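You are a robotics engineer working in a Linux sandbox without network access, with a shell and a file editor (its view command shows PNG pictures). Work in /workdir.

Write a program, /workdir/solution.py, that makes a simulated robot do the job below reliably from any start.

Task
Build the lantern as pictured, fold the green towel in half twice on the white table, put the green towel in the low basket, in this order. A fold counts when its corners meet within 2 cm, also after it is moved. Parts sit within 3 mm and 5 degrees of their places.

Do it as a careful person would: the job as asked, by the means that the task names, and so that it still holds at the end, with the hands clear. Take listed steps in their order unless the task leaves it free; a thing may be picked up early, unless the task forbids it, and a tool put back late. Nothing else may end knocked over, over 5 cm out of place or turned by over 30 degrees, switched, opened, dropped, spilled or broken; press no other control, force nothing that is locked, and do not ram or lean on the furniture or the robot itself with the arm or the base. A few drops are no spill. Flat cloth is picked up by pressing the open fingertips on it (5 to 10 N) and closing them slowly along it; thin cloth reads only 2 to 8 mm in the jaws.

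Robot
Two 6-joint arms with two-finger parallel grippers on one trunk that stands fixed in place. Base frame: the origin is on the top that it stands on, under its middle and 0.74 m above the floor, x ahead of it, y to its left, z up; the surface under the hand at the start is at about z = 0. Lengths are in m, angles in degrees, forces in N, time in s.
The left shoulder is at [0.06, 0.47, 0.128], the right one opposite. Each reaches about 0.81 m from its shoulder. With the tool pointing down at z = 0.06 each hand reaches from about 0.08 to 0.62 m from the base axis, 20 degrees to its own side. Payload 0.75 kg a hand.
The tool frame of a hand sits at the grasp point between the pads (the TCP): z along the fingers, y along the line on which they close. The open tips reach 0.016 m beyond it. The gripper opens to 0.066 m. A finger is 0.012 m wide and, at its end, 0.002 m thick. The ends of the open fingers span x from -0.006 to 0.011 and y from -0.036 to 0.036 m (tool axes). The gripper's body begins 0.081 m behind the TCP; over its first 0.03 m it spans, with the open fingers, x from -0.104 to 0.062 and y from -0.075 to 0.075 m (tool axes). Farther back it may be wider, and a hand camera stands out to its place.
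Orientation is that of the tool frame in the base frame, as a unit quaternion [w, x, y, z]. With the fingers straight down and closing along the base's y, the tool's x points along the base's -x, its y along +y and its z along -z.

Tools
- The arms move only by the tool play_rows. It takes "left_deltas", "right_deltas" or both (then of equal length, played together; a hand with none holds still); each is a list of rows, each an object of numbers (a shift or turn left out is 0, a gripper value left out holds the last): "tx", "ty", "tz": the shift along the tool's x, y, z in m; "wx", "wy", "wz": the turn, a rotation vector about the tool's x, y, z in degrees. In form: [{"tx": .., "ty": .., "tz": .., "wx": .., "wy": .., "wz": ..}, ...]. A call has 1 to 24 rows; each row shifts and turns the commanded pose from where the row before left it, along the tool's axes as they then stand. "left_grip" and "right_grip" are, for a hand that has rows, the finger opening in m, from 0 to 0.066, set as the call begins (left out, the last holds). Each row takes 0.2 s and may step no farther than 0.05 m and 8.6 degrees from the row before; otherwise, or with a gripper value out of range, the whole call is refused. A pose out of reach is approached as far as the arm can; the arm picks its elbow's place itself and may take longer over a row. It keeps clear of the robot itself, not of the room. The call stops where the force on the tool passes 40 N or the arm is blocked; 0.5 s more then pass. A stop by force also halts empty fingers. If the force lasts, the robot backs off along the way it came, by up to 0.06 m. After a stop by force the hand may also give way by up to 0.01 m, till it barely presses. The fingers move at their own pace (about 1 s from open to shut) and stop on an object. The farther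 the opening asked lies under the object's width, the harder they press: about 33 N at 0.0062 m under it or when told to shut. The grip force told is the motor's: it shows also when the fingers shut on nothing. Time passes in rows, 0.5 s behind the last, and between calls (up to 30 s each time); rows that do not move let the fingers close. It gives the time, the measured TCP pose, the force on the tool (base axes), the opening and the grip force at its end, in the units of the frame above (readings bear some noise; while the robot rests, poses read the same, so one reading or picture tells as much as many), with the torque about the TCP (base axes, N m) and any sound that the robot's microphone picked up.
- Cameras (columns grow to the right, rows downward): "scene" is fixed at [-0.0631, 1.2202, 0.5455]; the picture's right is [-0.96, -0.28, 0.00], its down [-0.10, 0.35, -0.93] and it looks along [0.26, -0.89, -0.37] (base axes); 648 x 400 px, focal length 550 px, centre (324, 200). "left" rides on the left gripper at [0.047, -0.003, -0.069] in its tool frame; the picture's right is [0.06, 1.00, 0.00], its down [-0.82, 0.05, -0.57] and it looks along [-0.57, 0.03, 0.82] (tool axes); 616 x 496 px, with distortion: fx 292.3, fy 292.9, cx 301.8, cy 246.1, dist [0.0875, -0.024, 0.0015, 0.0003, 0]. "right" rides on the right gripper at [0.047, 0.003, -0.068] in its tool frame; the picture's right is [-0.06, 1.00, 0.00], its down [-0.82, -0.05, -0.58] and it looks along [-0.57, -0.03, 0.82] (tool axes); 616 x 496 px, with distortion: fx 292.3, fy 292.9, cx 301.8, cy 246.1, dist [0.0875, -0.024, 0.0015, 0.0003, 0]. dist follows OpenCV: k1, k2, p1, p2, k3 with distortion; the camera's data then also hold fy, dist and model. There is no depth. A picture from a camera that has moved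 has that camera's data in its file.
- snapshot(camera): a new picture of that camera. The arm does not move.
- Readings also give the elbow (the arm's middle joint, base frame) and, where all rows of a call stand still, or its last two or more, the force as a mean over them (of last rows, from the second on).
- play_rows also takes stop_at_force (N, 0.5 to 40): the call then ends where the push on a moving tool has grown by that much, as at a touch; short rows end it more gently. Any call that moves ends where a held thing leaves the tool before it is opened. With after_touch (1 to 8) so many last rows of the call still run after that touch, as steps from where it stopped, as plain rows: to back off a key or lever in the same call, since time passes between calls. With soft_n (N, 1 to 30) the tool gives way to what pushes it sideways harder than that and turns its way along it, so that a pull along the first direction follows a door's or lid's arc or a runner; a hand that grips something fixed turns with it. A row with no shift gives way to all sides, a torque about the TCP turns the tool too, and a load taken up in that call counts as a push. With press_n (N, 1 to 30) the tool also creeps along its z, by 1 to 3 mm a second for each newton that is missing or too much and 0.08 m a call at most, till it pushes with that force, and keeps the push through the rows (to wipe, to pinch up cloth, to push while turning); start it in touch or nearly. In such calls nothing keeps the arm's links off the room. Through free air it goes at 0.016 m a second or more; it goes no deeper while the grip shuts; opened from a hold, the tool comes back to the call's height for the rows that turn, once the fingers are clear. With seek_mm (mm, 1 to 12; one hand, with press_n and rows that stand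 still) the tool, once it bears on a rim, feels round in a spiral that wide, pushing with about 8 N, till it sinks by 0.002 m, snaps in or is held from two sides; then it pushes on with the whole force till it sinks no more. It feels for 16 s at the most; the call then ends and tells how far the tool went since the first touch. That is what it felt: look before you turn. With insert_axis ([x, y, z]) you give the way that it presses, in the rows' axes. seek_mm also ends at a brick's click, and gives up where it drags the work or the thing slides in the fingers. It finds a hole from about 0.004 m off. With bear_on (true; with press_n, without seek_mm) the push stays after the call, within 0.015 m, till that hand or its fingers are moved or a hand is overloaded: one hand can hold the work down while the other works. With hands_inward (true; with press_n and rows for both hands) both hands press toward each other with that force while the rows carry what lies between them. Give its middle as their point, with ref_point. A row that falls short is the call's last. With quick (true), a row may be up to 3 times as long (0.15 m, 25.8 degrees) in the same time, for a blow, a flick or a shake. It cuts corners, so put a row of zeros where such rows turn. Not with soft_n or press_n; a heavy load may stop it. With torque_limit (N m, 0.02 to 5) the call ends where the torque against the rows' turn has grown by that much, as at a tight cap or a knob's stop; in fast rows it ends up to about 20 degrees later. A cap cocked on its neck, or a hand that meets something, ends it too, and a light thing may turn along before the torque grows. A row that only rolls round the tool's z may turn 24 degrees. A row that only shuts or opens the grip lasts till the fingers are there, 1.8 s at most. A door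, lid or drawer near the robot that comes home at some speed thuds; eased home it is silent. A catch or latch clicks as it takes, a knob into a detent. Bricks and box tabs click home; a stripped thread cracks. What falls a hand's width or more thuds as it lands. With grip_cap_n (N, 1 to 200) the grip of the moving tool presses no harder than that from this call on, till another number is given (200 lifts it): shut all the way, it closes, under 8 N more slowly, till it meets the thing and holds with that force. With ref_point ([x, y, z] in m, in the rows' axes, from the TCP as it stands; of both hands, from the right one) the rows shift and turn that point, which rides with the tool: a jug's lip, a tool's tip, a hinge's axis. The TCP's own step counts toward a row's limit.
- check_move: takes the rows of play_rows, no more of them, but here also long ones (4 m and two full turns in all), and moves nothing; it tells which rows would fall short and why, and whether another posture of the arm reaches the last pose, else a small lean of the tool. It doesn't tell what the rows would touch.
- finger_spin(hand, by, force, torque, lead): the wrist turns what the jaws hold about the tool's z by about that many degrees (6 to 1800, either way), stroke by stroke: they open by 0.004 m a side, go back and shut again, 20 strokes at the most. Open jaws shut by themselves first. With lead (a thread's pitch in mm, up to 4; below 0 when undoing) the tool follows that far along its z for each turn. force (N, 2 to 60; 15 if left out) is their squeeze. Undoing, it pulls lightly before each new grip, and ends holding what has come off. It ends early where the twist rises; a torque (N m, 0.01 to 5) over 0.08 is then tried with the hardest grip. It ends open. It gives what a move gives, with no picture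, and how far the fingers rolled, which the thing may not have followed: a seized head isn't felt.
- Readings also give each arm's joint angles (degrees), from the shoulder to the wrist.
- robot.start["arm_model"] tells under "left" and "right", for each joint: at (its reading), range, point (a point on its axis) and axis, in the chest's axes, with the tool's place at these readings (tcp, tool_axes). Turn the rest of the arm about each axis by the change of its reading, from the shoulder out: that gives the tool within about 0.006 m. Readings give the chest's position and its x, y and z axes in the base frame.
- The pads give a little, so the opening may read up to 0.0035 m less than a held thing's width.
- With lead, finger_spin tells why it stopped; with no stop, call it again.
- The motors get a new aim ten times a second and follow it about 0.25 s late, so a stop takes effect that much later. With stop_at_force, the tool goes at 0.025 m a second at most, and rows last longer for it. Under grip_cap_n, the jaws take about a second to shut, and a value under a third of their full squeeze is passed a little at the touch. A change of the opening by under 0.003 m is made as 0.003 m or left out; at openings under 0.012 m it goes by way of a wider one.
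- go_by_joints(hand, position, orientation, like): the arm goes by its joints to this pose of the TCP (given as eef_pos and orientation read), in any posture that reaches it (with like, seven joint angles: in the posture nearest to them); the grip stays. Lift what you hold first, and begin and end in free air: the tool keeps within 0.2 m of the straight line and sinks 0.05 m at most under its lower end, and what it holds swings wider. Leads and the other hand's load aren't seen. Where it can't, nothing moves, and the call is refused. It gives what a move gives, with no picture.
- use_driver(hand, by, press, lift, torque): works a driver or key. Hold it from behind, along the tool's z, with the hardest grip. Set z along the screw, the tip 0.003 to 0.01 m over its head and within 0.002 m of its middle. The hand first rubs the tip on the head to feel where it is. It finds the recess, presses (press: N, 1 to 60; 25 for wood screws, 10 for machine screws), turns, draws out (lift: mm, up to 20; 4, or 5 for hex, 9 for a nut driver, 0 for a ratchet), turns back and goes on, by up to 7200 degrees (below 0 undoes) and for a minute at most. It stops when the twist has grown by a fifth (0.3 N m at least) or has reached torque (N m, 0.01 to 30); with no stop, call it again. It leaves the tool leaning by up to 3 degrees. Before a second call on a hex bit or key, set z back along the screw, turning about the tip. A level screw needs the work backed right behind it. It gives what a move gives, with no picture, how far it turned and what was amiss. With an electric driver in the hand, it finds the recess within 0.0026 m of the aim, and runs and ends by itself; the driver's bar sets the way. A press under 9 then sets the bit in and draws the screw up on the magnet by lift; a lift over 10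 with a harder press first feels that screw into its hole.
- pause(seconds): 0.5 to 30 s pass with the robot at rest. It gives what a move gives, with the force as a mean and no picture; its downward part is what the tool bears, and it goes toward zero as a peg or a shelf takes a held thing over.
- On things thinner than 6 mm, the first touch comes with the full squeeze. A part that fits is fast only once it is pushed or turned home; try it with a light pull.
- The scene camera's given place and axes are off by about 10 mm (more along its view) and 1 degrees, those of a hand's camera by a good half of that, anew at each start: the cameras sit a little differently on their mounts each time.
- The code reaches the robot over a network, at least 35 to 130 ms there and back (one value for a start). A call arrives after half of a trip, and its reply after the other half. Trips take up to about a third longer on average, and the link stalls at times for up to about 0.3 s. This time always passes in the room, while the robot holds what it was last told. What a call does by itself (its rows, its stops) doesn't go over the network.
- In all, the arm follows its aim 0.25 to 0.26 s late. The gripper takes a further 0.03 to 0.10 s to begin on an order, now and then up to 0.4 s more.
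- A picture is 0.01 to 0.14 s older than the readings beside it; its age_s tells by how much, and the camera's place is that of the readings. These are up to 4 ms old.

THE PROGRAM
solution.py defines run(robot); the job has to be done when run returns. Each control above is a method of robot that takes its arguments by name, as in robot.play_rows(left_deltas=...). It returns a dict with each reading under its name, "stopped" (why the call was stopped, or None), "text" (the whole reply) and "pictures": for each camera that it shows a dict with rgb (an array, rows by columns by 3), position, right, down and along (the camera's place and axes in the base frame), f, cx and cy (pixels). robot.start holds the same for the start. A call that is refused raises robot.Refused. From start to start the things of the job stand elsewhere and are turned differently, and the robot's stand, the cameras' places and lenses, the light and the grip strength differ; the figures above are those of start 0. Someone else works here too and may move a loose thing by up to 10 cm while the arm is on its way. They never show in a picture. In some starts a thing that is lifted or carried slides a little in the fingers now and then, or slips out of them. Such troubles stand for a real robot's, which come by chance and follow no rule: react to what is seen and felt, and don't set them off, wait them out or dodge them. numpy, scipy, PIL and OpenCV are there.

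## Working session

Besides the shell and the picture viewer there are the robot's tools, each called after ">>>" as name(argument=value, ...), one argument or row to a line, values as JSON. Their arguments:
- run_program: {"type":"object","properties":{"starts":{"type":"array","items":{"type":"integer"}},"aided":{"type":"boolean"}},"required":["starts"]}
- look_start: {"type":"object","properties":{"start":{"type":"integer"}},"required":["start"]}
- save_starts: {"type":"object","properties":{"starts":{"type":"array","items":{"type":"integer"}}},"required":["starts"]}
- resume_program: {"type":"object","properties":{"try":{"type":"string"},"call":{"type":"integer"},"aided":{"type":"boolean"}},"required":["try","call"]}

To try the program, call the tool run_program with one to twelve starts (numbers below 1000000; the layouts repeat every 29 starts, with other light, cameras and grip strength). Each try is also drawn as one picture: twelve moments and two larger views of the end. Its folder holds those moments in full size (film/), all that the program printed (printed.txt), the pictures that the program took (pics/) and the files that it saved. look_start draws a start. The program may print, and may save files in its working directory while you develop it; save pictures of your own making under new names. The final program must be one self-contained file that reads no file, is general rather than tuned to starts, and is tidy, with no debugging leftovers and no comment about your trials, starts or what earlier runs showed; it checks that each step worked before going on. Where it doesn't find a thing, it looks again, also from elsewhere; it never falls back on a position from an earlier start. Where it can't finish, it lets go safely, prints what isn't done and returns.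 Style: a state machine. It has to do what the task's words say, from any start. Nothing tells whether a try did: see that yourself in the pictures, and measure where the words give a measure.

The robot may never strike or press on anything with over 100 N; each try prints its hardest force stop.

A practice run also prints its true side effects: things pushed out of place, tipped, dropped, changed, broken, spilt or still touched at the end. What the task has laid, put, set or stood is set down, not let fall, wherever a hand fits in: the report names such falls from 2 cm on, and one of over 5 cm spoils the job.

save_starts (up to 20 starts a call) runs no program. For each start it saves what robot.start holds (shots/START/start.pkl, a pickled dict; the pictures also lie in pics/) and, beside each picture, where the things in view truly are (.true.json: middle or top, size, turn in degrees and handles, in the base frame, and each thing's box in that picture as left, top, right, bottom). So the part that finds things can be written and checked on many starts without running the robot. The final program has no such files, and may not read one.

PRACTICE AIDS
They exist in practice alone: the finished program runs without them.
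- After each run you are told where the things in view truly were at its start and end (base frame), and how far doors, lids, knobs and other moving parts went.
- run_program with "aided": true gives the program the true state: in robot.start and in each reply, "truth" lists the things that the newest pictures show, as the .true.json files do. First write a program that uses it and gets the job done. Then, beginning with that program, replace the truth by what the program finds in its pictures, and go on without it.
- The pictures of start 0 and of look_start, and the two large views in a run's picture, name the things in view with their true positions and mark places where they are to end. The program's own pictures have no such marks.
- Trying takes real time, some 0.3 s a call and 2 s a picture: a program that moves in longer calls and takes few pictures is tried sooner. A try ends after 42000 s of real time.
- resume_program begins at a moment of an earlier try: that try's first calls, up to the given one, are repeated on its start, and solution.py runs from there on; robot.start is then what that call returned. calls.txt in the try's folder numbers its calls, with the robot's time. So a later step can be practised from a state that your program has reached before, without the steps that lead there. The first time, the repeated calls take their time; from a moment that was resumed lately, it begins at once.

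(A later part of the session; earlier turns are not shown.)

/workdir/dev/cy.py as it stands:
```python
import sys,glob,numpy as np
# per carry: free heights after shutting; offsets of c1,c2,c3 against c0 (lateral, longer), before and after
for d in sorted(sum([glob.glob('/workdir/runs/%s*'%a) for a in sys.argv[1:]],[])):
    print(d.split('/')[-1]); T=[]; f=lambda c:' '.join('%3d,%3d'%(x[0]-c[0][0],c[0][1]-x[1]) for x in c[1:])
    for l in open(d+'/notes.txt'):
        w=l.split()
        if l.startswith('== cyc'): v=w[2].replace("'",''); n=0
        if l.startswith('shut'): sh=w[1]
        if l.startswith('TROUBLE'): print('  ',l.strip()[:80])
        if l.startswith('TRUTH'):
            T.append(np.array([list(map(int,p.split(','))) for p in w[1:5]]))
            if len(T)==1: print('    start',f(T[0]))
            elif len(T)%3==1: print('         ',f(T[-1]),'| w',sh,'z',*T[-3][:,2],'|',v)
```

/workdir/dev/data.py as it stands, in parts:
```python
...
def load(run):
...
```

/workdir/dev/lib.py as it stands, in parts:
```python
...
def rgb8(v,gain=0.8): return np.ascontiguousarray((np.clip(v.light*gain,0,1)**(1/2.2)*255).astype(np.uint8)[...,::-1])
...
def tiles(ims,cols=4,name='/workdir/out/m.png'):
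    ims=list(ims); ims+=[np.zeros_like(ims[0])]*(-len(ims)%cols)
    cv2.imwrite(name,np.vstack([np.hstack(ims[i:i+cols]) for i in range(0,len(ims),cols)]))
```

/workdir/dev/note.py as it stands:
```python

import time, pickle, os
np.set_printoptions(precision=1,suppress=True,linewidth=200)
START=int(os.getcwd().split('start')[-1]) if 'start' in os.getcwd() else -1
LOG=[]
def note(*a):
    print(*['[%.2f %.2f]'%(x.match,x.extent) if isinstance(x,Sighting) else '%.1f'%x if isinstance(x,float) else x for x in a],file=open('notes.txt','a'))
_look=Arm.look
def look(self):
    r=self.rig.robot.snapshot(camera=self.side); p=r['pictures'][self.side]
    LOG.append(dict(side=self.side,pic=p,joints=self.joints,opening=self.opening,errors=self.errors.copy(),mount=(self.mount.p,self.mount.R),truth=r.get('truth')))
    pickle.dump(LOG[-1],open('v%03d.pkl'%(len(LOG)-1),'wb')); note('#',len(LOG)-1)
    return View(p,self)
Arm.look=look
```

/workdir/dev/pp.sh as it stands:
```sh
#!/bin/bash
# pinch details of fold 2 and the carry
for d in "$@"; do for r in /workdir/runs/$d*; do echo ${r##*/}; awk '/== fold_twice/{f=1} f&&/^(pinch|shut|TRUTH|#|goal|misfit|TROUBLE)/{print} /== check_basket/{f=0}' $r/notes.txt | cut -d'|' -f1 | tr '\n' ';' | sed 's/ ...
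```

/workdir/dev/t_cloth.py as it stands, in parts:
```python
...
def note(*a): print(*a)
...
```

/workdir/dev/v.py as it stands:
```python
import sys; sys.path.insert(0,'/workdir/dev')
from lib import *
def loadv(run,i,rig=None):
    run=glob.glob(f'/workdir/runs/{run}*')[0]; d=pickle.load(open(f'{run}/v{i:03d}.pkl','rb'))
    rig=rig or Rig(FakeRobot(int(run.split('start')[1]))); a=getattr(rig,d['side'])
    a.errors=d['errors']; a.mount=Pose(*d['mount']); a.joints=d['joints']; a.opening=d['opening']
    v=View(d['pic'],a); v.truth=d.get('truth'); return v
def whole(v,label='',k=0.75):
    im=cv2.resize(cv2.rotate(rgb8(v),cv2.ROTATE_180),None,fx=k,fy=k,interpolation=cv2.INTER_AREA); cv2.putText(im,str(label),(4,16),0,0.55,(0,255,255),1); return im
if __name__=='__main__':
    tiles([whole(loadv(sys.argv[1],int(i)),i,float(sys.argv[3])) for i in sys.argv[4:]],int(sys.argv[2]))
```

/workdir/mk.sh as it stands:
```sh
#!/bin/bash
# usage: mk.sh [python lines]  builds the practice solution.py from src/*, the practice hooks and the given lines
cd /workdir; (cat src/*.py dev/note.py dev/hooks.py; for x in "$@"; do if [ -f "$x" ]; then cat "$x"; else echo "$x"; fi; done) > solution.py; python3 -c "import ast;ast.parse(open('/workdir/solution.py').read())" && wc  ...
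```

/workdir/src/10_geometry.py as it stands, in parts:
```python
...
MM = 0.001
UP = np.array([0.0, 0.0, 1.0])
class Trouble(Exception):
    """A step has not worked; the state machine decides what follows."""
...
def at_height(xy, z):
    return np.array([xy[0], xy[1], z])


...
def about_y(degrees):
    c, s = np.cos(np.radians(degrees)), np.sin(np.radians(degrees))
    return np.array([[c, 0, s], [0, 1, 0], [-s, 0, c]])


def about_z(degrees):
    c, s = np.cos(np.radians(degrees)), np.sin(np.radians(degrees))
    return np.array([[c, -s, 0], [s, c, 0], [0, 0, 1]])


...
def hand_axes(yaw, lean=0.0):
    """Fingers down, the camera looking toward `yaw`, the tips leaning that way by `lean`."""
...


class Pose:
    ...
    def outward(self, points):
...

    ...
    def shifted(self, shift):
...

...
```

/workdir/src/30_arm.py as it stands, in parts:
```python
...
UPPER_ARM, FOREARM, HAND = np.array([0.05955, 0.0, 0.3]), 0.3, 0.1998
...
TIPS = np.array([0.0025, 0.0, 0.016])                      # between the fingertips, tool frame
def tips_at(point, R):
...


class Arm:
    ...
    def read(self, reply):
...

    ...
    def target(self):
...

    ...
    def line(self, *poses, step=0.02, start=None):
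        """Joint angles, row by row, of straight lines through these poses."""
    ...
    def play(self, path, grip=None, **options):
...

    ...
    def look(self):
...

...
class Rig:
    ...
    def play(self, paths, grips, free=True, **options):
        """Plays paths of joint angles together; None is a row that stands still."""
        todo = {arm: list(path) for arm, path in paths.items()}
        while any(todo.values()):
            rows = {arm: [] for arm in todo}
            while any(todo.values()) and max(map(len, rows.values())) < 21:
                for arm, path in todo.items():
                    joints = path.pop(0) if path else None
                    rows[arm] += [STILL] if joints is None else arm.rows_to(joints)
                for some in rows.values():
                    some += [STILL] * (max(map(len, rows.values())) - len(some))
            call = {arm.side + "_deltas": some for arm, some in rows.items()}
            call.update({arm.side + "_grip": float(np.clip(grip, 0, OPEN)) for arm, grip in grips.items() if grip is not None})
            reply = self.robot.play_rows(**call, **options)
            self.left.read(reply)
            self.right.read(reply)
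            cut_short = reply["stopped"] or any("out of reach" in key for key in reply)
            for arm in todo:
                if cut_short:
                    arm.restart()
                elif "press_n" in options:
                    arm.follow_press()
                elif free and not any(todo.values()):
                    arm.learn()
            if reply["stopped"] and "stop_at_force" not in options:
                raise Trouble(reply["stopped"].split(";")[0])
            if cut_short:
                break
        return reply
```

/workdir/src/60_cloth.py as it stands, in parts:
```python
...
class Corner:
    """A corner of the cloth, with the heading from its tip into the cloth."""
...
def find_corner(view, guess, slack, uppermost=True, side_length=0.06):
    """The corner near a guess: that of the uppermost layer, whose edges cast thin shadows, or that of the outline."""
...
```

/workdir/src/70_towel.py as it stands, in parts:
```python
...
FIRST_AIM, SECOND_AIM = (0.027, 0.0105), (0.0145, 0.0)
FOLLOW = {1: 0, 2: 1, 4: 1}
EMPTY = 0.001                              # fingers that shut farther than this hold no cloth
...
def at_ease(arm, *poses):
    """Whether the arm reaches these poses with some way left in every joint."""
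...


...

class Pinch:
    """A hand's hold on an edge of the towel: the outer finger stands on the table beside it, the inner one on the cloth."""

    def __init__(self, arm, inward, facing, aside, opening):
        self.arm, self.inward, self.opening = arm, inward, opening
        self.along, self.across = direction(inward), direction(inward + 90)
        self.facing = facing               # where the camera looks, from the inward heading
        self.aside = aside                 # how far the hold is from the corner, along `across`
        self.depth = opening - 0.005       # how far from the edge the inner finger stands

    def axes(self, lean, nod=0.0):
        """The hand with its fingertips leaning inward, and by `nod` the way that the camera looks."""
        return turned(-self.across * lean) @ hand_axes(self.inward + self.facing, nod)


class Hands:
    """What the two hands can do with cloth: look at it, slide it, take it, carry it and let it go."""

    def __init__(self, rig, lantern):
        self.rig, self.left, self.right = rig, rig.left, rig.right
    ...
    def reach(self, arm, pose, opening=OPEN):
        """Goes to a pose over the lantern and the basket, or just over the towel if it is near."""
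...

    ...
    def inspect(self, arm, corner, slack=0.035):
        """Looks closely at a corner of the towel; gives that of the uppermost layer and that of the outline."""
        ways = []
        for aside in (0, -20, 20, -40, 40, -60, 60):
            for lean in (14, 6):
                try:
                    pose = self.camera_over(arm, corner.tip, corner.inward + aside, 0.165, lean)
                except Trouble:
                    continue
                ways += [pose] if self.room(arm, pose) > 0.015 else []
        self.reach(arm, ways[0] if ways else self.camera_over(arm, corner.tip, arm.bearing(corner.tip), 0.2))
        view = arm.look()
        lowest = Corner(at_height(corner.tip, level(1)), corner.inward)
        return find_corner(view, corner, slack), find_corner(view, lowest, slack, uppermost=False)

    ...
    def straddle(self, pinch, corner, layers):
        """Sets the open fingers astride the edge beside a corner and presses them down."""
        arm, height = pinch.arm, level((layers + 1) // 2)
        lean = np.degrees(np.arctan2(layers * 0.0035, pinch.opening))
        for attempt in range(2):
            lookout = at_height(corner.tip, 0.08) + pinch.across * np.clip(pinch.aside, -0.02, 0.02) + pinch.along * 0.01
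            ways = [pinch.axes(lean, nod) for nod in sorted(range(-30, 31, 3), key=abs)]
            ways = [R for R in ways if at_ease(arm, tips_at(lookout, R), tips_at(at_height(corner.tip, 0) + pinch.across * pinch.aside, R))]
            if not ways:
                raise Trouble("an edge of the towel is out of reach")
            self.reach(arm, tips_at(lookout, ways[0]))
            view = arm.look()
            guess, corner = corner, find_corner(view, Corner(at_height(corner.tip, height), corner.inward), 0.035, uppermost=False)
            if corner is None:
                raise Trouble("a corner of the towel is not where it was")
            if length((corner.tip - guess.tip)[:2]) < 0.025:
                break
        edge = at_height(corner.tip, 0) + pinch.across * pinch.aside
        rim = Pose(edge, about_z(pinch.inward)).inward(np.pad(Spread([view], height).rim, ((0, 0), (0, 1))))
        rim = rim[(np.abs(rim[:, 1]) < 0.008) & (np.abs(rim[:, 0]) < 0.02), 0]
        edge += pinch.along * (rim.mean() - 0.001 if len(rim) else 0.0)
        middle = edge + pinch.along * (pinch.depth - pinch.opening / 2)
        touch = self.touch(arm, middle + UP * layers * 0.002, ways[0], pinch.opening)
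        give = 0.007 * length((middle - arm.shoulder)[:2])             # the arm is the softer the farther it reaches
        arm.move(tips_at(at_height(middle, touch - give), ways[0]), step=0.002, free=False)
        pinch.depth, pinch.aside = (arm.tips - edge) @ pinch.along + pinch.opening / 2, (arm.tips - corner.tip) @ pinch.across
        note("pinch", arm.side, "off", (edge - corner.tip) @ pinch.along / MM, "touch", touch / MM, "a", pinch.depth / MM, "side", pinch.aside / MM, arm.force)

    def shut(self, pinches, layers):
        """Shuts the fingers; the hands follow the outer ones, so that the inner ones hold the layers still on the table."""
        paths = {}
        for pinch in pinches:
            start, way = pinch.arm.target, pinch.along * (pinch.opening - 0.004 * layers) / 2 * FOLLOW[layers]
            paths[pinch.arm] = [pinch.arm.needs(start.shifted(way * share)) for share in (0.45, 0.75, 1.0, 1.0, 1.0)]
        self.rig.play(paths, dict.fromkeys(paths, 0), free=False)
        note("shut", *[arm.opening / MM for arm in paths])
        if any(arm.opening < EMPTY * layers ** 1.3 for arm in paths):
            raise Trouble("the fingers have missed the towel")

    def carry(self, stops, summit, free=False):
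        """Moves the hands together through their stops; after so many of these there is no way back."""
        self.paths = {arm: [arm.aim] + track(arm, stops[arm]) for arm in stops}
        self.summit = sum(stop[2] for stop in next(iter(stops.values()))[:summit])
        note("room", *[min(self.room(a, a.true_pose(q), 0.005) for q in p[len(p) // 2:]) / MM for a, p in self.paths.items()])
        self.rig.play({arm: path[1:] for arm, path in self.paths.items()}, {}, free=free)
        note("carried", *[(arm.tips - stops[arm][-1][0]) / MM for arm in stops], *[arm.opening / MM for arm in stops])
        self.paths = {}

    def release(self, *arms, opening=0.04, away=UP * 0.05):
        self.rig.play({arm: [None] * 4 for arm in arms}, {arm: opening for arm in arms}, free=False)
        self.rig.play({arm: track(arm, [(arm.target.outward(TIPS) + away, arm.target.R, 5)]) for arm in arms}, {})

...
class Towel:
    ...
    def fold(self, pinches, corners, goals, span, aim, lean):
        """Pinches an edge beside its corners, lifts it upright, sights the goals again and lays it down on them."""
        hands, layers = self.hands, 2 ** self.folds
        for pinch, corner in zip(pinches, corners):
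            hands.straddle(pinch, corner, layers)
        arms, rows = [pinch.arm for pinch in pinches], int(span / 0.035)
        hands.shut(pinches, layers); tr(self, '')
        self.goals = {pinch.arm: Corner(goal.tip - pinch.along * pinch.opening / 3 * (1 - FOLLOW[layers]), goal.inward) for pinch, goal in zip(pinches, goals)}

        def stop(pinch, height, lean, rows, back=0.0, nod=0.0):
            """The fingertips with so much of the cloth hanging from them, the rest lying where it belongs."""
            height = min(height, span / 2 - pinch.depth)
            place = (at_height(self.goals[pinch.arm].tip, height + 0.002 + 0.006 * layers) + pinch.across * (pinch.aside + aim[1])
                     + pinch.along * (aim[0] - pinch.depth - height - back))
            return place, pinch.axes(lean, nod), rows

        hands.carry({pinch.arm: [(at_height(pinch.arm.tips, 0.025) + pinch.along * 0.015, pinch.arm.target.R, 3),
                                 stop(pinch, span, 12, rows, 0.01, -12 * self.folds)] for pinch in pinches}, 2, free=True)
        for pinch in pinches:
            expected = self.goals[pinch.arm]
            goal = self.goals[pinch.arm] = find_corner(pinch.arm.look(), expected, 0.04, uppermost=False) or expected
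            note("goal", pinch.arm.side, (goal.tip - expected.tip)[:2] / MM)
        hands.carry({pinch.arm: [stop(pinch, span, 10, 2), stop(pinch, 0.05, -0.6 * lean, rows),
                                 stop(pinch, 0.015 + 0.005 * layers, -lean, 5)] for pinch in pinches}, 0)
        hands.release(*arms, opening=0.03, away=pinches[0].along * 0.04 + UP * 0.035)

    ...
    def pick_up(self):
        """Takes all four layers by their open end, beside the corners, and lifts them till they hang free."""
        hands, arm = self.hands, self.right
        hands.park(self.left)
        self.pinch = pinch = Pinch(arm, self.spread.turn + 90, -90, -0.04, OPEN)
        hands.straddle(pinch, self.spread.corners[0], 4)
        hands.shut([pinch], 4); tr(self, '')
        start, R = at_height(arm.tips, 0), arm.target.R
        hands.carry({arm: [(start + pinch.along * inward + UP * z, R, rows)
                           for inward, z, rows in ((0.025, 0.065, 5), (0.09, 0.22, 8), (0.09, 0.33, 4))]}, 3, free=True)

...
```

>>> resume_program(
  try="077_start133",
  call=353,
  aided=true,
)

```text
start 133: the program ran to its end; ended at 706 s after 64 calls; force stops 0; side effects: none; picture: runs/081_start133/film.png
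truly, at the start (base frame, m): lantern foot middle [0.128, 0.131, 0.015], turned -65.0 degrees; lantern cup middle [0.387, 0.301, 0.007], turned -59.0 degrees; lantern glass middle [0.501, 0.311, 0.035], turned -112.0 degrees; lantern band middle [0.266, 0.301, 0.008], turned 157.0 degrees; lantern crown middle [0.335, 0.166, 0.013], turned 155.0 degrees; green towel middle [0.381, -0.114, 0.004], its own corners [[0.228, -0.336, 0.003], [0.38, -0.224, 0.008], [0.519, 0.116, 0.003], [0.418, -0.058, 0.008]], 81% lying open; white table top [0.35, -0.1, 0.0], turned -90.0 degrees; leaflet middle [0.643, -0.122, 0.133], turned -83.0 degrees; low basket middle [0.369, -0.461, 0.034], turned -90.0 degrees; laundry powder box middle [0.7, 0.25, 0.118], turned -90.0 degrees
truly, at the end (base frame, m): lantern glass middle [0.325, 0.411, 0.059], turned -95.0 degrees; lantern crown middle [0.325, 0.411, 0.1], turned -170.0 degrees; green towel middle [0.277, -0.06, 0.013], its own corners [[0.228, -0.173, 0.003], [0.218, -0.182, 0.008], [0.229, -0.18, 0.014], [0.225, -0.16, 0.023]], 26% lying open; white table top [0.35, -0.1, 0.0], turned -90.0 degrees; low basket top [0.369, -0.461, 0.004], turned -90.0 degrees; low basket middle [0.369, -0.461, 0.034], turned -90.0 degrees; leaflet middle [0.643, -0.122, 0.133], turned -83.0 degrees
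```

```bash
cd /workdir && python3 dev/cy.py 081; grep "TRUTH\|pinch\|shut\|stage \|^#" runs/081_start133/notes.txt | cut -d'|' -f1 | tr '\n' ';' | sed 's/  */ /g'
```

```text
081_start133
    start   3, 11   9, 18  17,  3
            1, 14   9, 13   7, -5 | w 10.2 z 14 19 24 45 | {opening:0.066,stages:((0.046,19),(0.028,33),(0.02,40),(0,40))}
          -10,  9   1,  7  -3,-13 | w 11.4 z 11 17 26 50 | {opening:0.066,stages:((0.046,19),(0.028,33),(0.02,40),(0,40))}
TRUTH 188,-163,3 191,-174,12 197,-181,17 205,-166,24 ;# 0;# 1;# 2;pinch right off -3.5 touch 7.4 a 61.9 side -39.2 [-0.8 -0.3 11.7];# 3;stage 46.5 0.9 [1.2 1.3 4.7] [1.2 3.4 4.3];# 4;stage 26.2 1.7 [ 2.1 -3.7 4.4] [ -5.9 -13.8 18.9];# 5;stage 20.2 1.9 [ 3.7 -0.7 3.3] [-2.4 -6.7 11.6];# 6;stage 10.2 8.9 [ 3. -0.2 3.8] [ 0.5 -2.2 -0.7];# 7;shut 10.2;TRUTH 203,-149,14 197,-136,19 209,-152,24 214,-146,45 ;TRUTH 219,-145,22 218,-143,31 229,-142,45 232,-126,61 ;TRUTH 225,-166,3 226,-180,6 234,-179,11 232,-161,23 ;# 8;# 9;# 10;pinch right off 1.1 touch 7.5 a 62.1 side -40.8 [ 0.8 -0.1 9.2];# 11;stage 46.7 0.9 [1.7 2.3 4.9] [2.1 2.2 4.8];# 12;stage 27.9 1.3 [ 2.4 -0.2 5. ] [-0.9 -6.8 17.2];# 13;stage 19.5 2.0 [2.1 0.9 3. ] [1.5 0.9 5.8];# 14;stage 11.4 9.3 [2.3 1.7 5.1] [-0.6 -0.9 0.3];# 15;shut 11.4;TRUTH 238,-146,11 235,-155,17 235,-146,26 237,-140,50 ;TRUTH 222,-143,30 219,-151,37 224,-139,44 227,-125,64 ;TRUTH 228,-173,3 218,-182,8 229,-180,14 225,-160,23 ;
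```

```bash
cd /workdir && python3 - <<'E'
import sys; sys.path.insert(0,'dev')
from v import *
ims=[]
for i in (3,4,5,6,7,11,12,13,14,15):
    v=loadv('081_start133',i); im=cv2.rotate(rgb8(v),cv2.ROTATE_180)[120:440,160:480]
    im=np.ascontiguousarray(cv2.resize(im,None,fx=0.95,fy=0.95)); cv2.putText(im,str(i),(4,16),0,0.55,(0,255,255),1); ims.append(im)
tiles(ims,5)
E
```

```text
(no output)
```

View /workdir/out/m.png

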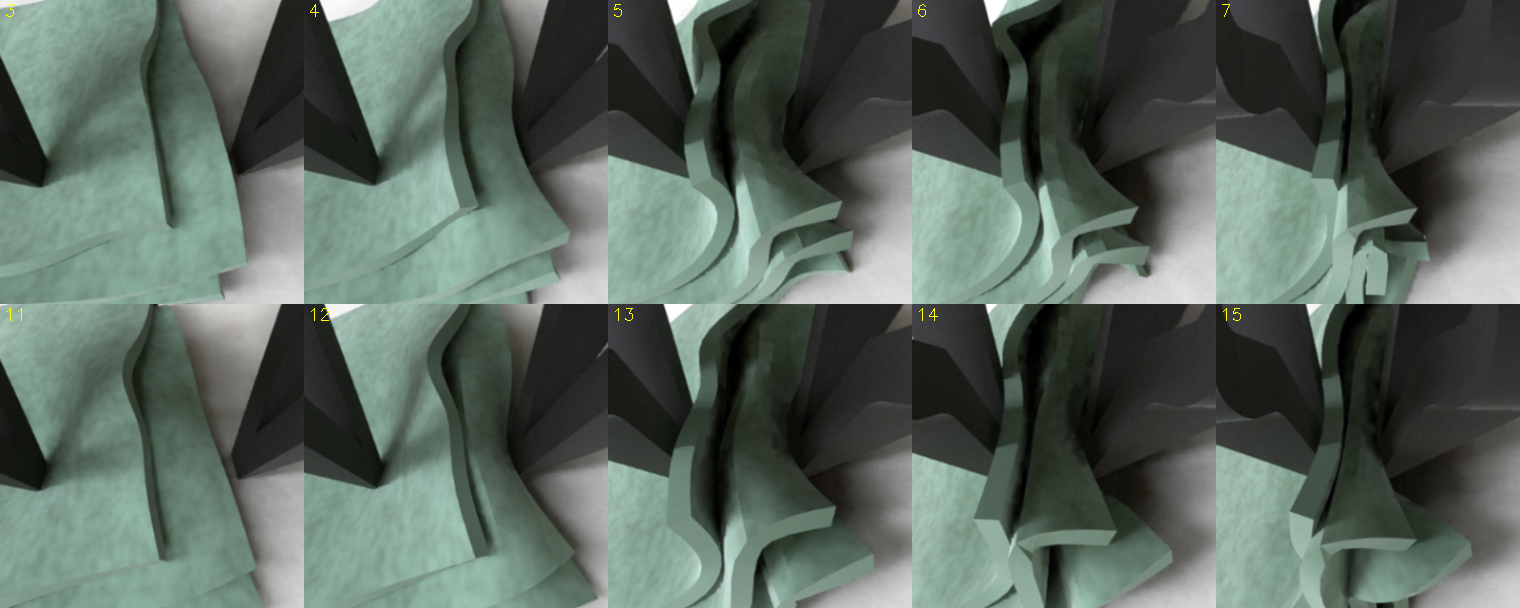

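```bash
cd /workdir && python3 - <<'E'
s=open('dev/cy.py').read()
s=s.replace("print('         ',f(T[-1]),'| w',sh,'z',*T[-3][:,2],'|',v)","print('         ',f(T[-1]),'| D',f(T[-1]-T[-4]),'| w',sh,'z',*T[-3][:,2],'|',v[-42:])")
open('dev/cy.py','w').write(s)
E
./mk.sh dev/cyc.py "RESUME=('078_start130',378)" "C=dict(opening=0.066,stages=((0.046,19),(0.028,31),(0.02,38),(0,38))); V=lambda **k:{**C,**k}; VARIANTS=[C,V(aside=-0.06),V(aside=-0.025),V(laylean=30),V(aside=-0.06),V(aside=-0.025),V(laylean=30),C]"
```

```text
2110 solution.py
```

>>> resume_program(
  try="078_start130",
  call=378,
  aided=true,
)

```text
start 130: the program ran to its end; ended at 704 s after 44 calls; force stops 0; side effects: fresh towel is still touched; picture: runs/082_start130/film.png
truly, at the start (base frame, m): lantern foot middle [0.416, 0.208, 0.015], turned -89.0 degrees; lantern cup middle [0.208, 0.188, 0.007], turned -88.0 degrees; lantern tealight middle [0.214, 0.041, 0.009], turned 145.0 degrees; lantern glass middle [0.154, 0.304, 0.035], turned 5.0 degrees; lantern band middle [0.316, 0.342, 0.008], turned 150.0 degrees; lantern crown middle [0.524, 0.315, 0.013], turned 101.0 degrees; green towel middle [0.388, -0.112, 0.004], its own corners [[0.251, -0.344, 0.003], [0.394, -0.221, 0.008], [0.509, 0.128, 0.003], [0.42, -0.054, 0.008]], 81% lying open; white table top [0.35, -0.1, 0.0], turned -90.0 degrees; leaflet middle [0.654, -0.117, 0.133], turned -86.0 degrees; low basket middle [0.405, -0.469, 0.034], turned -91.0 degrees; laundry powder box middle [0.7, 0.25, 0.118], turned -90.0 degrees
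truly, at the end (base frame, m): lantern foot middle [0.404, 0.434, 0.015], turned -57.0 degrees; lantern glass middle [0.404, 0.435, 0.059], turned 61.0 degrees; lantern band middle [0.405, 0.435, 0.032], turned 172.0 degrees; lantern crown middle [0.405, 0.435, 0.1], turned -137.0 degrees; green towel middle [0.269, -0.064, 0.015], its own corners [[0.23, -0.18, 0.003], [0.236, -0.185, 0.027], [0.237, -0.179, 0.045], [0.23, -0.165, 0.057]], 25% lying open; white table top [0.35, -0.1, 0.0], turned -90.0 degrees; low basket top [0.405, -0.469, 0.004], turned -91.0 degrees; low basket middle [0.405, -0.469, 0.034], turned -91.0 degrees; leaflet middle [0.654, -0.117, 0.133], turned -86.0 degrees; washing machine start button middle [0.213, 0.745, 0.021], slid to -0.0 (shut 0.0, open 0.002)
truly, parts that move: washing machine start button slides from 0 (shut) to 2 (open) mm: -0 at the start, -0 to -0 on the way, -0 at the end
```

```bash
cd /workdir && python3 dev/cy.py 082
```

```text
082_start130
    start   5,  8   5,  7   9, -1
            4, 13   4, 12  -1,  4 | D  -1,  5  -1,  5 -10,  5 | w 11.7 z 7 22 43 53 | :((0.046,19),(0.028,31),(0.02,38),(0,38))}
   TROUBLE stopped in row 3 (right hand): the held thing left the tool
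```

```bash
cd /workdir && tail -9 runs/082_start130/notes.txt | cut -c1-200
```

```text
# 3
# 4
spread 2 345.2 [271.5 -58.5] 10.5 [ 226.4 -188.6] [ 358.5 -155.6] [323.7  64.5] [177.5  45.7]
# 5
corner [ 224.4 -187.6] 469.5 373.5 0.98 0.99
pinch right off 4.6 touch 9.1 a 62.0 side -60.5 [ 0.8 -0.2  5.6]
stage 46.0 2.0 [1.7 0.3 4. ] [2.1 3.4 1.5]
STOPPED 422 stopped in row 3 (right hand): the held thing left the tool; the commanded pose is now the measured one
TROUBLE stopped in row 3 (right hand): the held thing left the tool
```

```bash
cd /workdir && grep -n "class Trouble" -A3 src/10_geometry.py && python3 - <<'E'
s=open('src/70_towel.py').read()
old=s[s.index("    def shut(self, pinches, layers):"):s.index("    def carry(self, stops, summit, free=False):")]
new='''    def shut(self, pinches, layers):
        """Shuts the fingers in stages. The inner one pins the layers, the outer one scoops along the table."""
        pins = {pinch: pinch.fingertip(pinch.arm.target, pinch.opening) for pinch in pinches}
        narrowest = 0.006 + 0.004 * layers
        for opening in [*np.linspace(pinches[0].opening, narrowest, 4)[1:], 0] if SCOOP[layers] else []:
            for attempt in range(3):
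                paths = {}
                for pinch, pin in pins.items():
                    pose = Pose(R=pinch.axes(rise_angle(layers, max(opening, narrowest)), pinch.nod))
                    pose = pose.shifted(pin - pinch.fingertip(pose, opening or 0.003 * layers))
                    paths[pinch.arm] = pinch.arm.line(pose, step=0.007) + [None] * (1 if opening else 3)
                try:
                    self.rig.play(paths, dict.fromkeys(paths, opening), free=False)
                    break
                except Slip:               # the loose cloth between the fingers comes and goes
                    continue
        if not SCOOP[layers]:
            self.rig.play({p.arm: [None] * 5 for p in pinches}, {p.arm: 0 for p in pinches}, free=False)
        note("shut", *[pinch.arm.opening / MM for pinch in pinches])
        if any(pinch.arm.opening < EMPTY * layers ** 1.3 for pinch in pinches):
            raise Trouble("the fingers have missed the towel")

'''
s=s.replace(old,new)
s=s.replace("FOLLOW = {1: 0, 2: 1, 4: 1}","SCOOP = {1: 0, 2: 1, 4: 1}").replace("(1 - FOLLOW[layers])","(1 - SCOOP[layers])")
s=s.replace('''        self.depth = opening - 0.005       # how far from the edge the inner finger stands
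''','''        self.depth = opening - 0.005       # how far from the edge the inner finger stands
        self.nod = 0.0
''')
s=s.replace('''hand_axes(self.inward + self.facing, nod)

''','''hand_axes(self.inward + self.facing, nod)

    def fingertip(self, pose, opening):
        """The tip of the inner finger."""
        return pose.outward(TIPS) + pose.R[:, 1] * np.sign(pose.R[:, 1] @ self.along) * opening / 2

''')
s=s.replace('''class Pinch:''','''def rise_angle(layers, opening):
    """The lean at which one fingertip stands on the table and the other on so many layers."""
    return np.degrees(np.arcsin(layers * 0.0035 / opening))


class Pinch:''')
old=s[s.index("        lean = np.degrees(np.arctan2(layers * 0.0035, pinch.opening))"):s.index("            view = arm.look()\n            guess, corner = corner, find_corner(view, Corner(at_height(corner.tip, height)")]
new='''        leans = [rise_angle(layers, opening) for opening in (pinch.opening, 0.006 + 0.004 * layers)]
        for attempt in range(2):
            lookout = at_height(corner.tip, 0.08) + pinch.across * np.clip(pinch.aside, -0.02, 0.02) + pinch.along * 0.01
            place = at_height(corner.tip, 0) + pinch.across * pinch.aside
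            nods = [nod for nod in range(-30, 31, 3) if at_ease(arm, tips_at(lookout, pinch.axes(leans[0], nod)), *(
                tips_at(place + pinch.along * inward, pinch.axes(lean, nod)) for inward, lean in zip((0.01, pinch.depth), leans)))]
            if not nods:
                raise Trouble("an edge of the towel is out of reach")
            pinch.nod = min(nods, key=abs)
            R = pinch.axes(leans[0], pinch.nod)
            self.reach(arm, tips_at(lookout, R))
'''
s=s.replace(old,new).replace("ways[0], pinch.opening)","R, pinch.opening)").replace("touch - give), ways[0])","touch - give), R)")
s=s.replace('''        start, R = at_height(arm.tips, 0), arm.target.R
        hands.carry({arm: [(start + pinch.along * inward + UP * z, R, rows)
                           for inward, z, rows in ((0.025, 0.065, 5), (0.09, 0.22, 8), (0.09, 0.33, 4))]}, 3, free=True)''','''        hands.carry({arm: [(at_height(arm.tips, z) + pinch.along * inward, pinch.axes(lean, pinch.nod), rows)
                           for inward, z, lean, rows in ((0.025, 0.065, 30, 5), (0.075, 0.22, 12, 8), (0.075, 0.33, 12, 4))]}, 3, free=True)''')
open('src/70_towel.py','w').write(s)
s=open('src/30_arm.py').read()
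s=s.replace('''                raise Trouble(reply["stopped"].split(";")[0])''','''                raise (Slip if "left the tool" in reply["stopped"] else Trouble)(reply["stopped"].split(";")[0])''')
open('src/30_arm.py','w').write(s)
E
sed -n 1,40p src/10_geometry.py
```

```text
16:class Trouble(Exception):
17-    """A step has not worked; the state machine decides what follows."""
18-
19-
"""Builds the candle lantern, folds the green towel twice and lays it in the low basket.

Both arms read their own place a few degrees wrong, so each one first calibrates itself
from what its hand camera sees. A state machine (class Job) then does the steps in order
and checks each of them by eye or by touch before it goes on.
"""
import cv2
import numpy as np
from scipy.optimize import least_squares
from scipy.spatial.transform import Rotation

MM = 0.001
UP = np.array([0.0, 0.0, 1.0])


class Trouble(Exception):
    """A step has not worked; the state machine decides what follows."""


# ---------------------------------------------------------------- geometry

def unit(v):
    return v / np.maximum(np.linalg.norm(v, axis=-1, keepdims=True), 1e-12)


def length(v):
    return float(np.linalg.norm(v))


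def at_height(xy, z):
    return np.array([xy[0], xy[1], z])


def heading(v):
    return float(np.degrees(np.arctan2(v[1], v[0])))


def direction(degrees):
    return np.array([np.cos(np.radians(degrees)), np.sin(np.radians(degrees)), 0.0])
```

```bash
cd /workdir && python3 - <<'E'
s=open('src/10_geometry.py').read()
s=s.replace('''the state machine decides what follows."""
''','''the state machine decides what follows."""


class Slip(Trouble):
    """What the fingers held has left them."""
''')
open('src/10_geometry.py','w').write(s)
E
./mk.sh "resume_from(R76)" "Job.TOLERANCE=1"
```

```text
2103 solution.py
```

>>> resume_program(
  try="076_start133",
  call=326,
  aided=true,
)

```text
start 133: the program ran to its end; ended at 676 s after 66 calls; force stops 0; side effects: none; picture: runs/083_start133/film.png
truly, at the start (base frame, m): lantern foot middle [0.128, 0.131, 0.015], turned -65.0 degrees; lantern cup middle [0.387, 0.301, 0.007], turned -59.0 degrees; lantern glass middle [0.501, 0.311, 0.035], turned -112.0 degrees; lantern band middle [0.266, 0.301, 0.008], turned 157.0 degrees; lantern crown middle [0.335, 0.166, 0.013], turned 155.0 degrees; green towel middle [0.381, -0.114, 0.004], its own corners [[0.228, -0.336, 0.003], [0.38, -0.224, 0.008], [0.519, 0.116, 0.003], [0.418, -0.058, 0.008]], 81% lying open; white table top [0.35, -0.1, 0.0], turned -90.0 degrees; leaflet middle [0.643, -0.122, 0.133], turned -83.0 degrees; low basket middle [0.369, -0.461, 0.034], turned -90.0 degrees; laundry powder box middle [0.7, 0.25, 0.118], turned -90.0 degrees
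truly, at the end (base frame, m): green towel middle [0.347, -0.456, 0.021], its own corners [[0.415, -0.371, 0.035], [0.219, -0.399, 0.009], [0.216, -0.413, 0.01], [0.239, -0.412, 0.022]], 25% lying open; white table top [0.35, -0.1, 0.0], turned -90.0 degrees; low basket top [0.369, -0.461, 0.004], turned -90.0 degrees; low basket middle [0.369, -0.461, 0.034], turned -90.0 degrees; parts bin middle [0.395, -0.66, 0.063], turned -90.0 degrees; lid middle [0.7, -0.45, 0.249], turned -90.0 degrees; parts bin middle [0.65, 0.46, 0.063], turned -90.0 degrees; fabric softener middle [0.7, -0.45, 0.132], turned -90.0 degrees
Done.
```

>>> resume_program(
  try="076_start130",
  call=351,
  aided=true,
)

```text
start 130: the program ran to its end; ended at 698 s after 65 calls; force stops 0; side effects: none; picture: runs/084_start130/film.png
truly, at the start (base frame, m): lantern foot middle [0.416, 0.208, 0.015], turned -89.0 degrees; lantern cup middle [0.208, 0.188, 0.007], turned -88.0 degrees; lantern tealight middle [0.214, 0.041, 0.009], turned 145.0 degrees; lantern glass middle [0.154, 0.304, 0.035], turned 5.0 degrees; lantern band middle [0.316, 0.342, 0.008], turned 150.0 degrees; lantern crown middle [0.524, 0.315, 0.013], turned 101.0 degrees; green towel middle [0.388, -0.112, 0.004], its own corners [[0.251, -0.344, 0.003], [0.394, -0.221, 0.008], [0.509, 0.128, 0.003], [0.42, -0.054, 0.008]], 81% lying open; white table top [0.35, -0.1, 0.0], turned -90.0 degrees; leaflet middle [0.654, -0.117, 0.133], turned -86.0 degrees; low basket middle [0.405, -0.469, 0.034], turned -91.0 degrees; laundry powder box middle [0.7, 0.25, 0.118], turned -90.0 degrees
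truly, at the end (base frame, m): lantern foot middle [0.404, 0.434, 0.015], turned -57.0 degrees; lantern glass middle [0.404, 0.435, 0.059], turned 61.0 degrees; lantern band middle [0.405, 0.435, 0.032], turned 172.0 degrees; lantern crown middle [0.405, 0.435, 0.1], turned -137.0 degrees; green towel middle [0.372, -0.467, 0.018], its own corners [[0.26, -0.42, 0.007], [0.245, -0.422, 0.008], [0.254, -0.418, 0.02], [0.259, -0.417, 0.026]], 26% lying open; white table top [0.35, -0.1, 0.0], turned -90.0 degrees; low basket top [0.405, -0.469, 0.004], turned -91.0 degrees; low basket middle [0.405, -0.469, 0.034], turned -91.0 degrees; parts bin middle [0.395, -0.66, 0.063], turned -90.0 degrees; lid middle [0.7, -0.45, 0.249], turned -90.0 degrees; parts bin middle [0.65, 0.46, 0.063], turned -90.0 degrees; washing machine start button middle [0.213, 0.745, 0.021], slid to -0.0 (shut 0.0, open 0.002); fabric softener middle [0.7, -0.45, 0.132], turned -90.0 degrees
truly, parts that move: washing machine start button slides from 0 (shut) to 2 (open) mm: -0 at the start, -0 to -0 on the way, -0 at the end
Done.
```

```bash
cd /workdir && dev/pp.sh 083 084; python3 dev/st.py 08[34]
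```

```text
083_start133
# 0; off -0.7 a 49.9 side 51.0 [ 0.6 -0.9 -0.3];shut 7.3;
     188,-163,3 191,-175,13 198,271,3 204,256,11 ;# 1;goal left [-4. -5.];
     188,-163,3 191,-175,13 199,-184,17 208,-167,21 ;# 2;# 3;# 4;misfit left [17. 25.] [20.9 14.1];# 5; off -3.7 a 61.7 side -40.6 [-0.8 -0.9 12.9];shut 9.7;
     203,-148,4 201,-151,9 209,-150,24 213,-149,45 ;
     190,-69,331 193,-73,334 203,-68,350 208,-56,369 ;# 6;# 7;# 8;
     414,-371,35 254,-395,31 262,-408,48 270,-414,65 ;
     415,-371,35 219,-399,9 216,-413,10 239,-412,22 ;
084_start130
# 0; off 2.1 a 50.4 side 50.1 [ 1.3 -1.4 2.4];shut 6.6;
     199,-157,3 203,-165,5 204,283,23 228,286,3 ;# 1;goal left [-3. -1.];
     198,-158,3 203,-167,5 202,-164,14 204,-158,20 ;# 2;# 3;# 4;misfit left [ 1. 14.] [ 1.9 12.1];# 5; off -1.5 a 61.7 side -39.6 [-1.2 -1.8 12.8];shut 11.3;
     213,-130,8 211,-132,14 218,-146,36 216,-136,52 ;
     211,-52,333 210,-54,339 219,-54,371 214,-41,375 ;# 6;# 7;
     289,-412,31 291,-411,40 292,-415,64 303,-420,73 ;
     260,-420,7 245,-422,8 254,-418,20 259,-417,26 ;
start133 
   fold_twice@326 F-0 w7.3 g-4,-5 | 3,-12 11,-21 20,-4 MAX 23 top 45  seen[17 25] [209 141]
   pick_up_towel@356 F13 w9.7 | 3,-4 13,1 18,13 MAX 22 top 369
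   lay_in_basket@374  | -196,-28 -199,-42 -176,-41 MAX 203 top 61 END end
start130 
   fold_twice@351 F2 w6.6 g-3,-1 | 5,-9 4,-6 6,0 MAX 10 top 42  seen[1 14] [19 121]
   pick_up_towel@381 F13 w11.3 | -1,-2 8,-2 3,11 MAX 13 top 375
   lay_in_basket@400  | -15,-2 -6,2 -1,3 MAX 15 top 37 END end
```

```bash
cd /workdir && python3 - <<'E'
import sys; sys.path.insert(0,'dev')
from v import *
L=[('083_start133',0),('083_start133',1),('083_start133',3),('083_start133',4),('084_start130',0),('084_start130',1),('084_start130',3),('084_start130',4)]
tiles([whole(loadv(r,i),r[-3:]+' %d'%i,0.75) for r,i in L],4)
E
```

```text
(no output)
```

View /workdir/out/m.png

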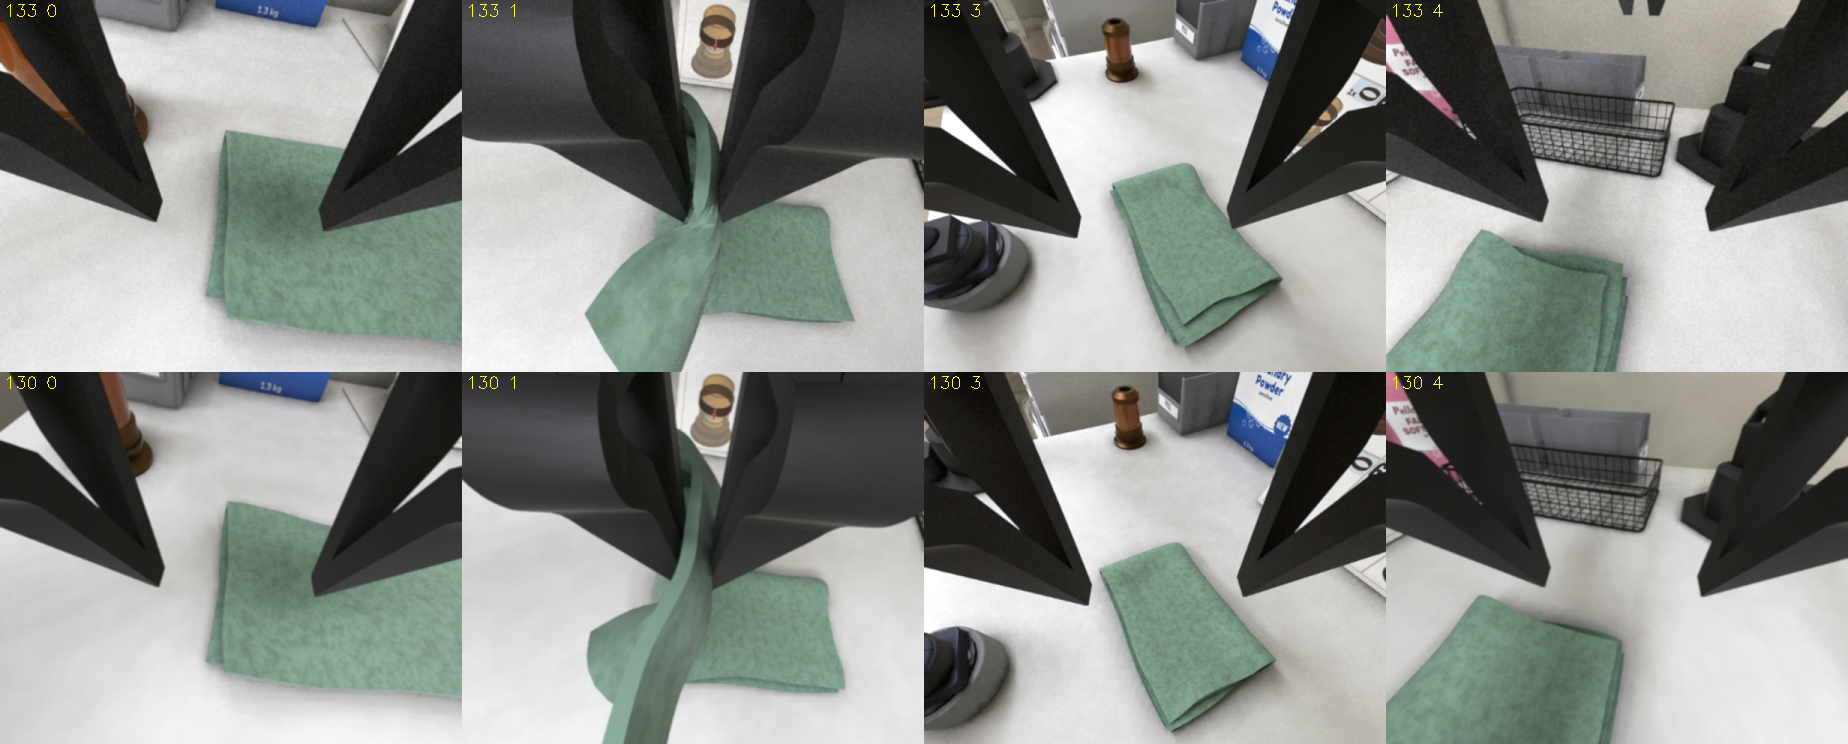

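```bash
cd /workdir && sed -n 20,66p runs/076_start142/notes.txt | grep -v "^#" | cut -c1-200; sed -n 55,62p runs/076_start142/calls.txt; python3 - <<'E'
import sys; sys.path.insert(0,'dev')
from v import *
s=pickle.load(open('/workdir/shots/26/start.pkl','rb'))
print(s['arm_model']['right']['point'][:3], s['chest position'], s['right_eef_pos'])
for i in range(10,18):
    d=pickle.load(open(f'/workdir/runs/076_start142/v{i:03d}.pkl','rb')); print(i,d['side'],d['joints'].round(0))
E
ls runs/076_start142/film | head -20
```

```text
STOPPED 60 stopped in row 3 (right hand): the arm was blocked (upper arm on something outside); the commanded pose is now the measured one
TROUBLE stopped in row 3 (right hand): the arm was blocked (upper arm on something outside)
== survey call 60 real 104
== place_foot call 120 real 198
pick foot 15.9 0 [251.4 511.1  -0.4] [1.00 1.00]
pick foot 15.9 0 [251.3 510.9  -0.4] [1.00 0.90]
gripped 52.6 [-0.1 -0.  -1.3] [-4.4 -0.2  8.8]
STOPPED 127 stopped in row 5 (left hand): the held thing left the tool; the commanded pose is now the measured one
TROUBLE stopped in row 5 (left hand): the held thing left the tool
55 89.6 s snapshot
56 91.4 s play_rows
57 91.4 s snapshot
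58 93.4 s play_rows
59 93.5 s snapshot
60 98.7 s play_rows
61 101.7 s play_rows
62 103.9 s play_rows
[[0.06, -0.47, -0.048], [0.06, -0.47, 0.0], [0.06, -0.47, 0.0]] [0.0001, 0.0001, 0.1281] [0.3954, -0.4708, 0.2036]
10 left [-47.   5.  89.   4.  77. -23.]
11 left [-20.   5.  89.   0.  76.   0.]
12 left [  4.   5.  88.   2.  77. -11.]
13 left [ 25. -18. 111.  -0.  83.  -0.]
14 left [-15. -20. 116.   1.  85. -30.]
15 left [-55. -22. 118.   1.  85.  30.]
16 left [-68.   2.  93.  -3.  83.  52.]
17 left [-77. -20. 116.  -3.  81.  48.]
00_0s.png
01_11s.png
02_38s.png
03_49s.png
04_75s.png
05_87s.png
06_104s.png
07_117s.png
08_143s.png
09_164s.png
10_196s.png
11_214s.png
```

View /workdir/runs/076_start142/film.png

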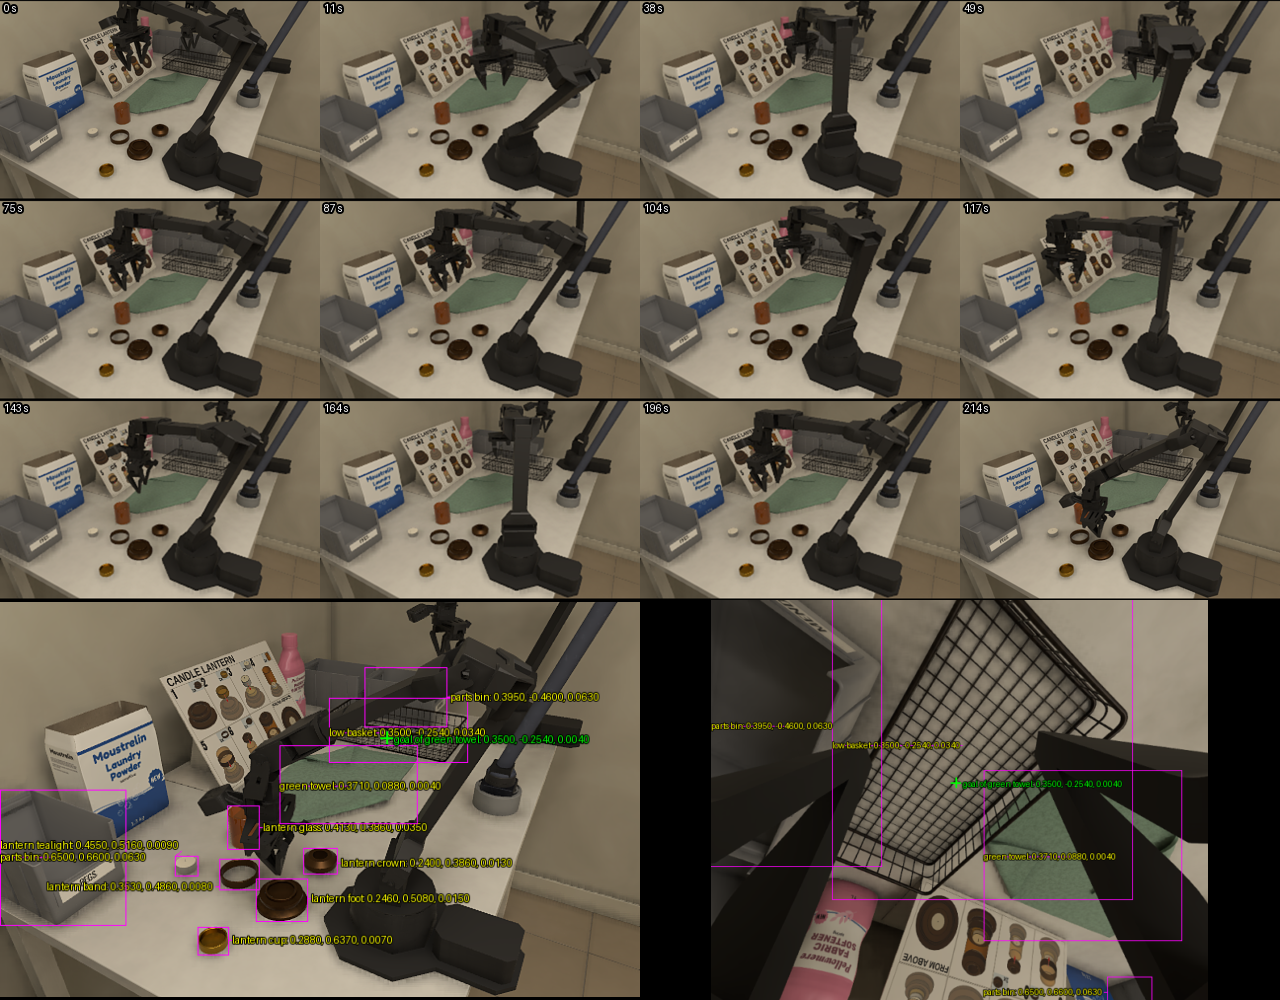

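```bash
cd /workdir && python3 - <<'E'
import sys; sys.path.insert(0,'dev')
from v import *
for i in range(19,30):
    d=pickle.load(open(f'/workdir/runs/076_start142/v{i:03d}.pkl','rb'))
    if d['side']=='right':
        q=d['joints']; e=np.array([0.06,-0.47,0.128])+about_z(q[0])@about_y(q[1])@UPPER_ARM; print(i,d['side'],q.round(0),(e*1000).round())
import json
for n in (26,10,19,0,18):
    for f in sorted(glob.glob(f'/workdir/shots/{n}/pics/*scene*.true.json')):
        d=json.load(open(f)); d=d if isinstance(d,list) else d.get('things',d)
        print(n,[(t['name'],t.get('top') or t.get('centre'),t.get('size')) for t in d if 'table' in t['name'] or 'wall' in t['name'] or 'bin' in t['name']])
E
ls runs/076_start142/pics | sed -n '40,70p' | grep png | tr '\n' ' '
```

```text
20 right [ 44. -28. 122.  25.  53. -40.] [  -4. -532.  421.]
21 right [ 71.  -5. 118.  -5.  21. -40.] [  72. -436.  432.]
22 right [ 51.  23.  64.  34.  70. -11.] [ 170. -335.  379.]
23 right [ 44.  10.  77.  17.  60. -72.] [ 139. -393.  413.]
24 right [ 64.  20.  84.  33.  50. -16.] [ 130. -329.  390.]
25 right [ 60. -10.  95.  12.  61. -21.] [  64. -463.  434.]
26 right [ 71. -42. 153.  20.  19.  13.] [   7. -619.  390.]
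26 [('white table', [0.35, 0.1, 0.0], [1.28, 0.84]), ('parts bin', [0.395, -0.46, 0.063], [0.15, 0.235, 0.125]), ('parts bin', [0.65, -0.46, 0.063], [0.15, 0.235, 0.125])]
10 [('white table', [0.35, 0.1, 0.0], [1.28, 0.84]), ('parts bin', [0.395, -0.46, 0.063], [0.15, 0.235, 0.125]), ('parts bin', [0.65, -0.46, 0.063], [0.15, 0.235, 0.125]), ('parts bin', [0.65, 0.66, 0.063], [0.15, 0.235, 0.125])]
19 [('white table', [0.35, 0.1, 0.0], [1.28, 0.84])]
0 [('white table', [0.35, -0.1, 0.0], [1.28, 0.84]), ('parts bin', [0.65, 0.46, 0.063], [0.15, 0.235, 0.125])]
18 [('white table', [0.35, 0.0, 0.0], [1.28, 0.84]), ('parts bin', [0.65, 0.56, 0.063], [0.15, 0.235, 0.125])]
043_left.png 045_left.png 049_left.png 053_left.png 057_right.png 060_right.png 062_right.png 065_right.png 067_right.png 069_right.png 072_right.png 077_left.png 080_left.png 082_left.png 085_left.png 087_left.png 
```

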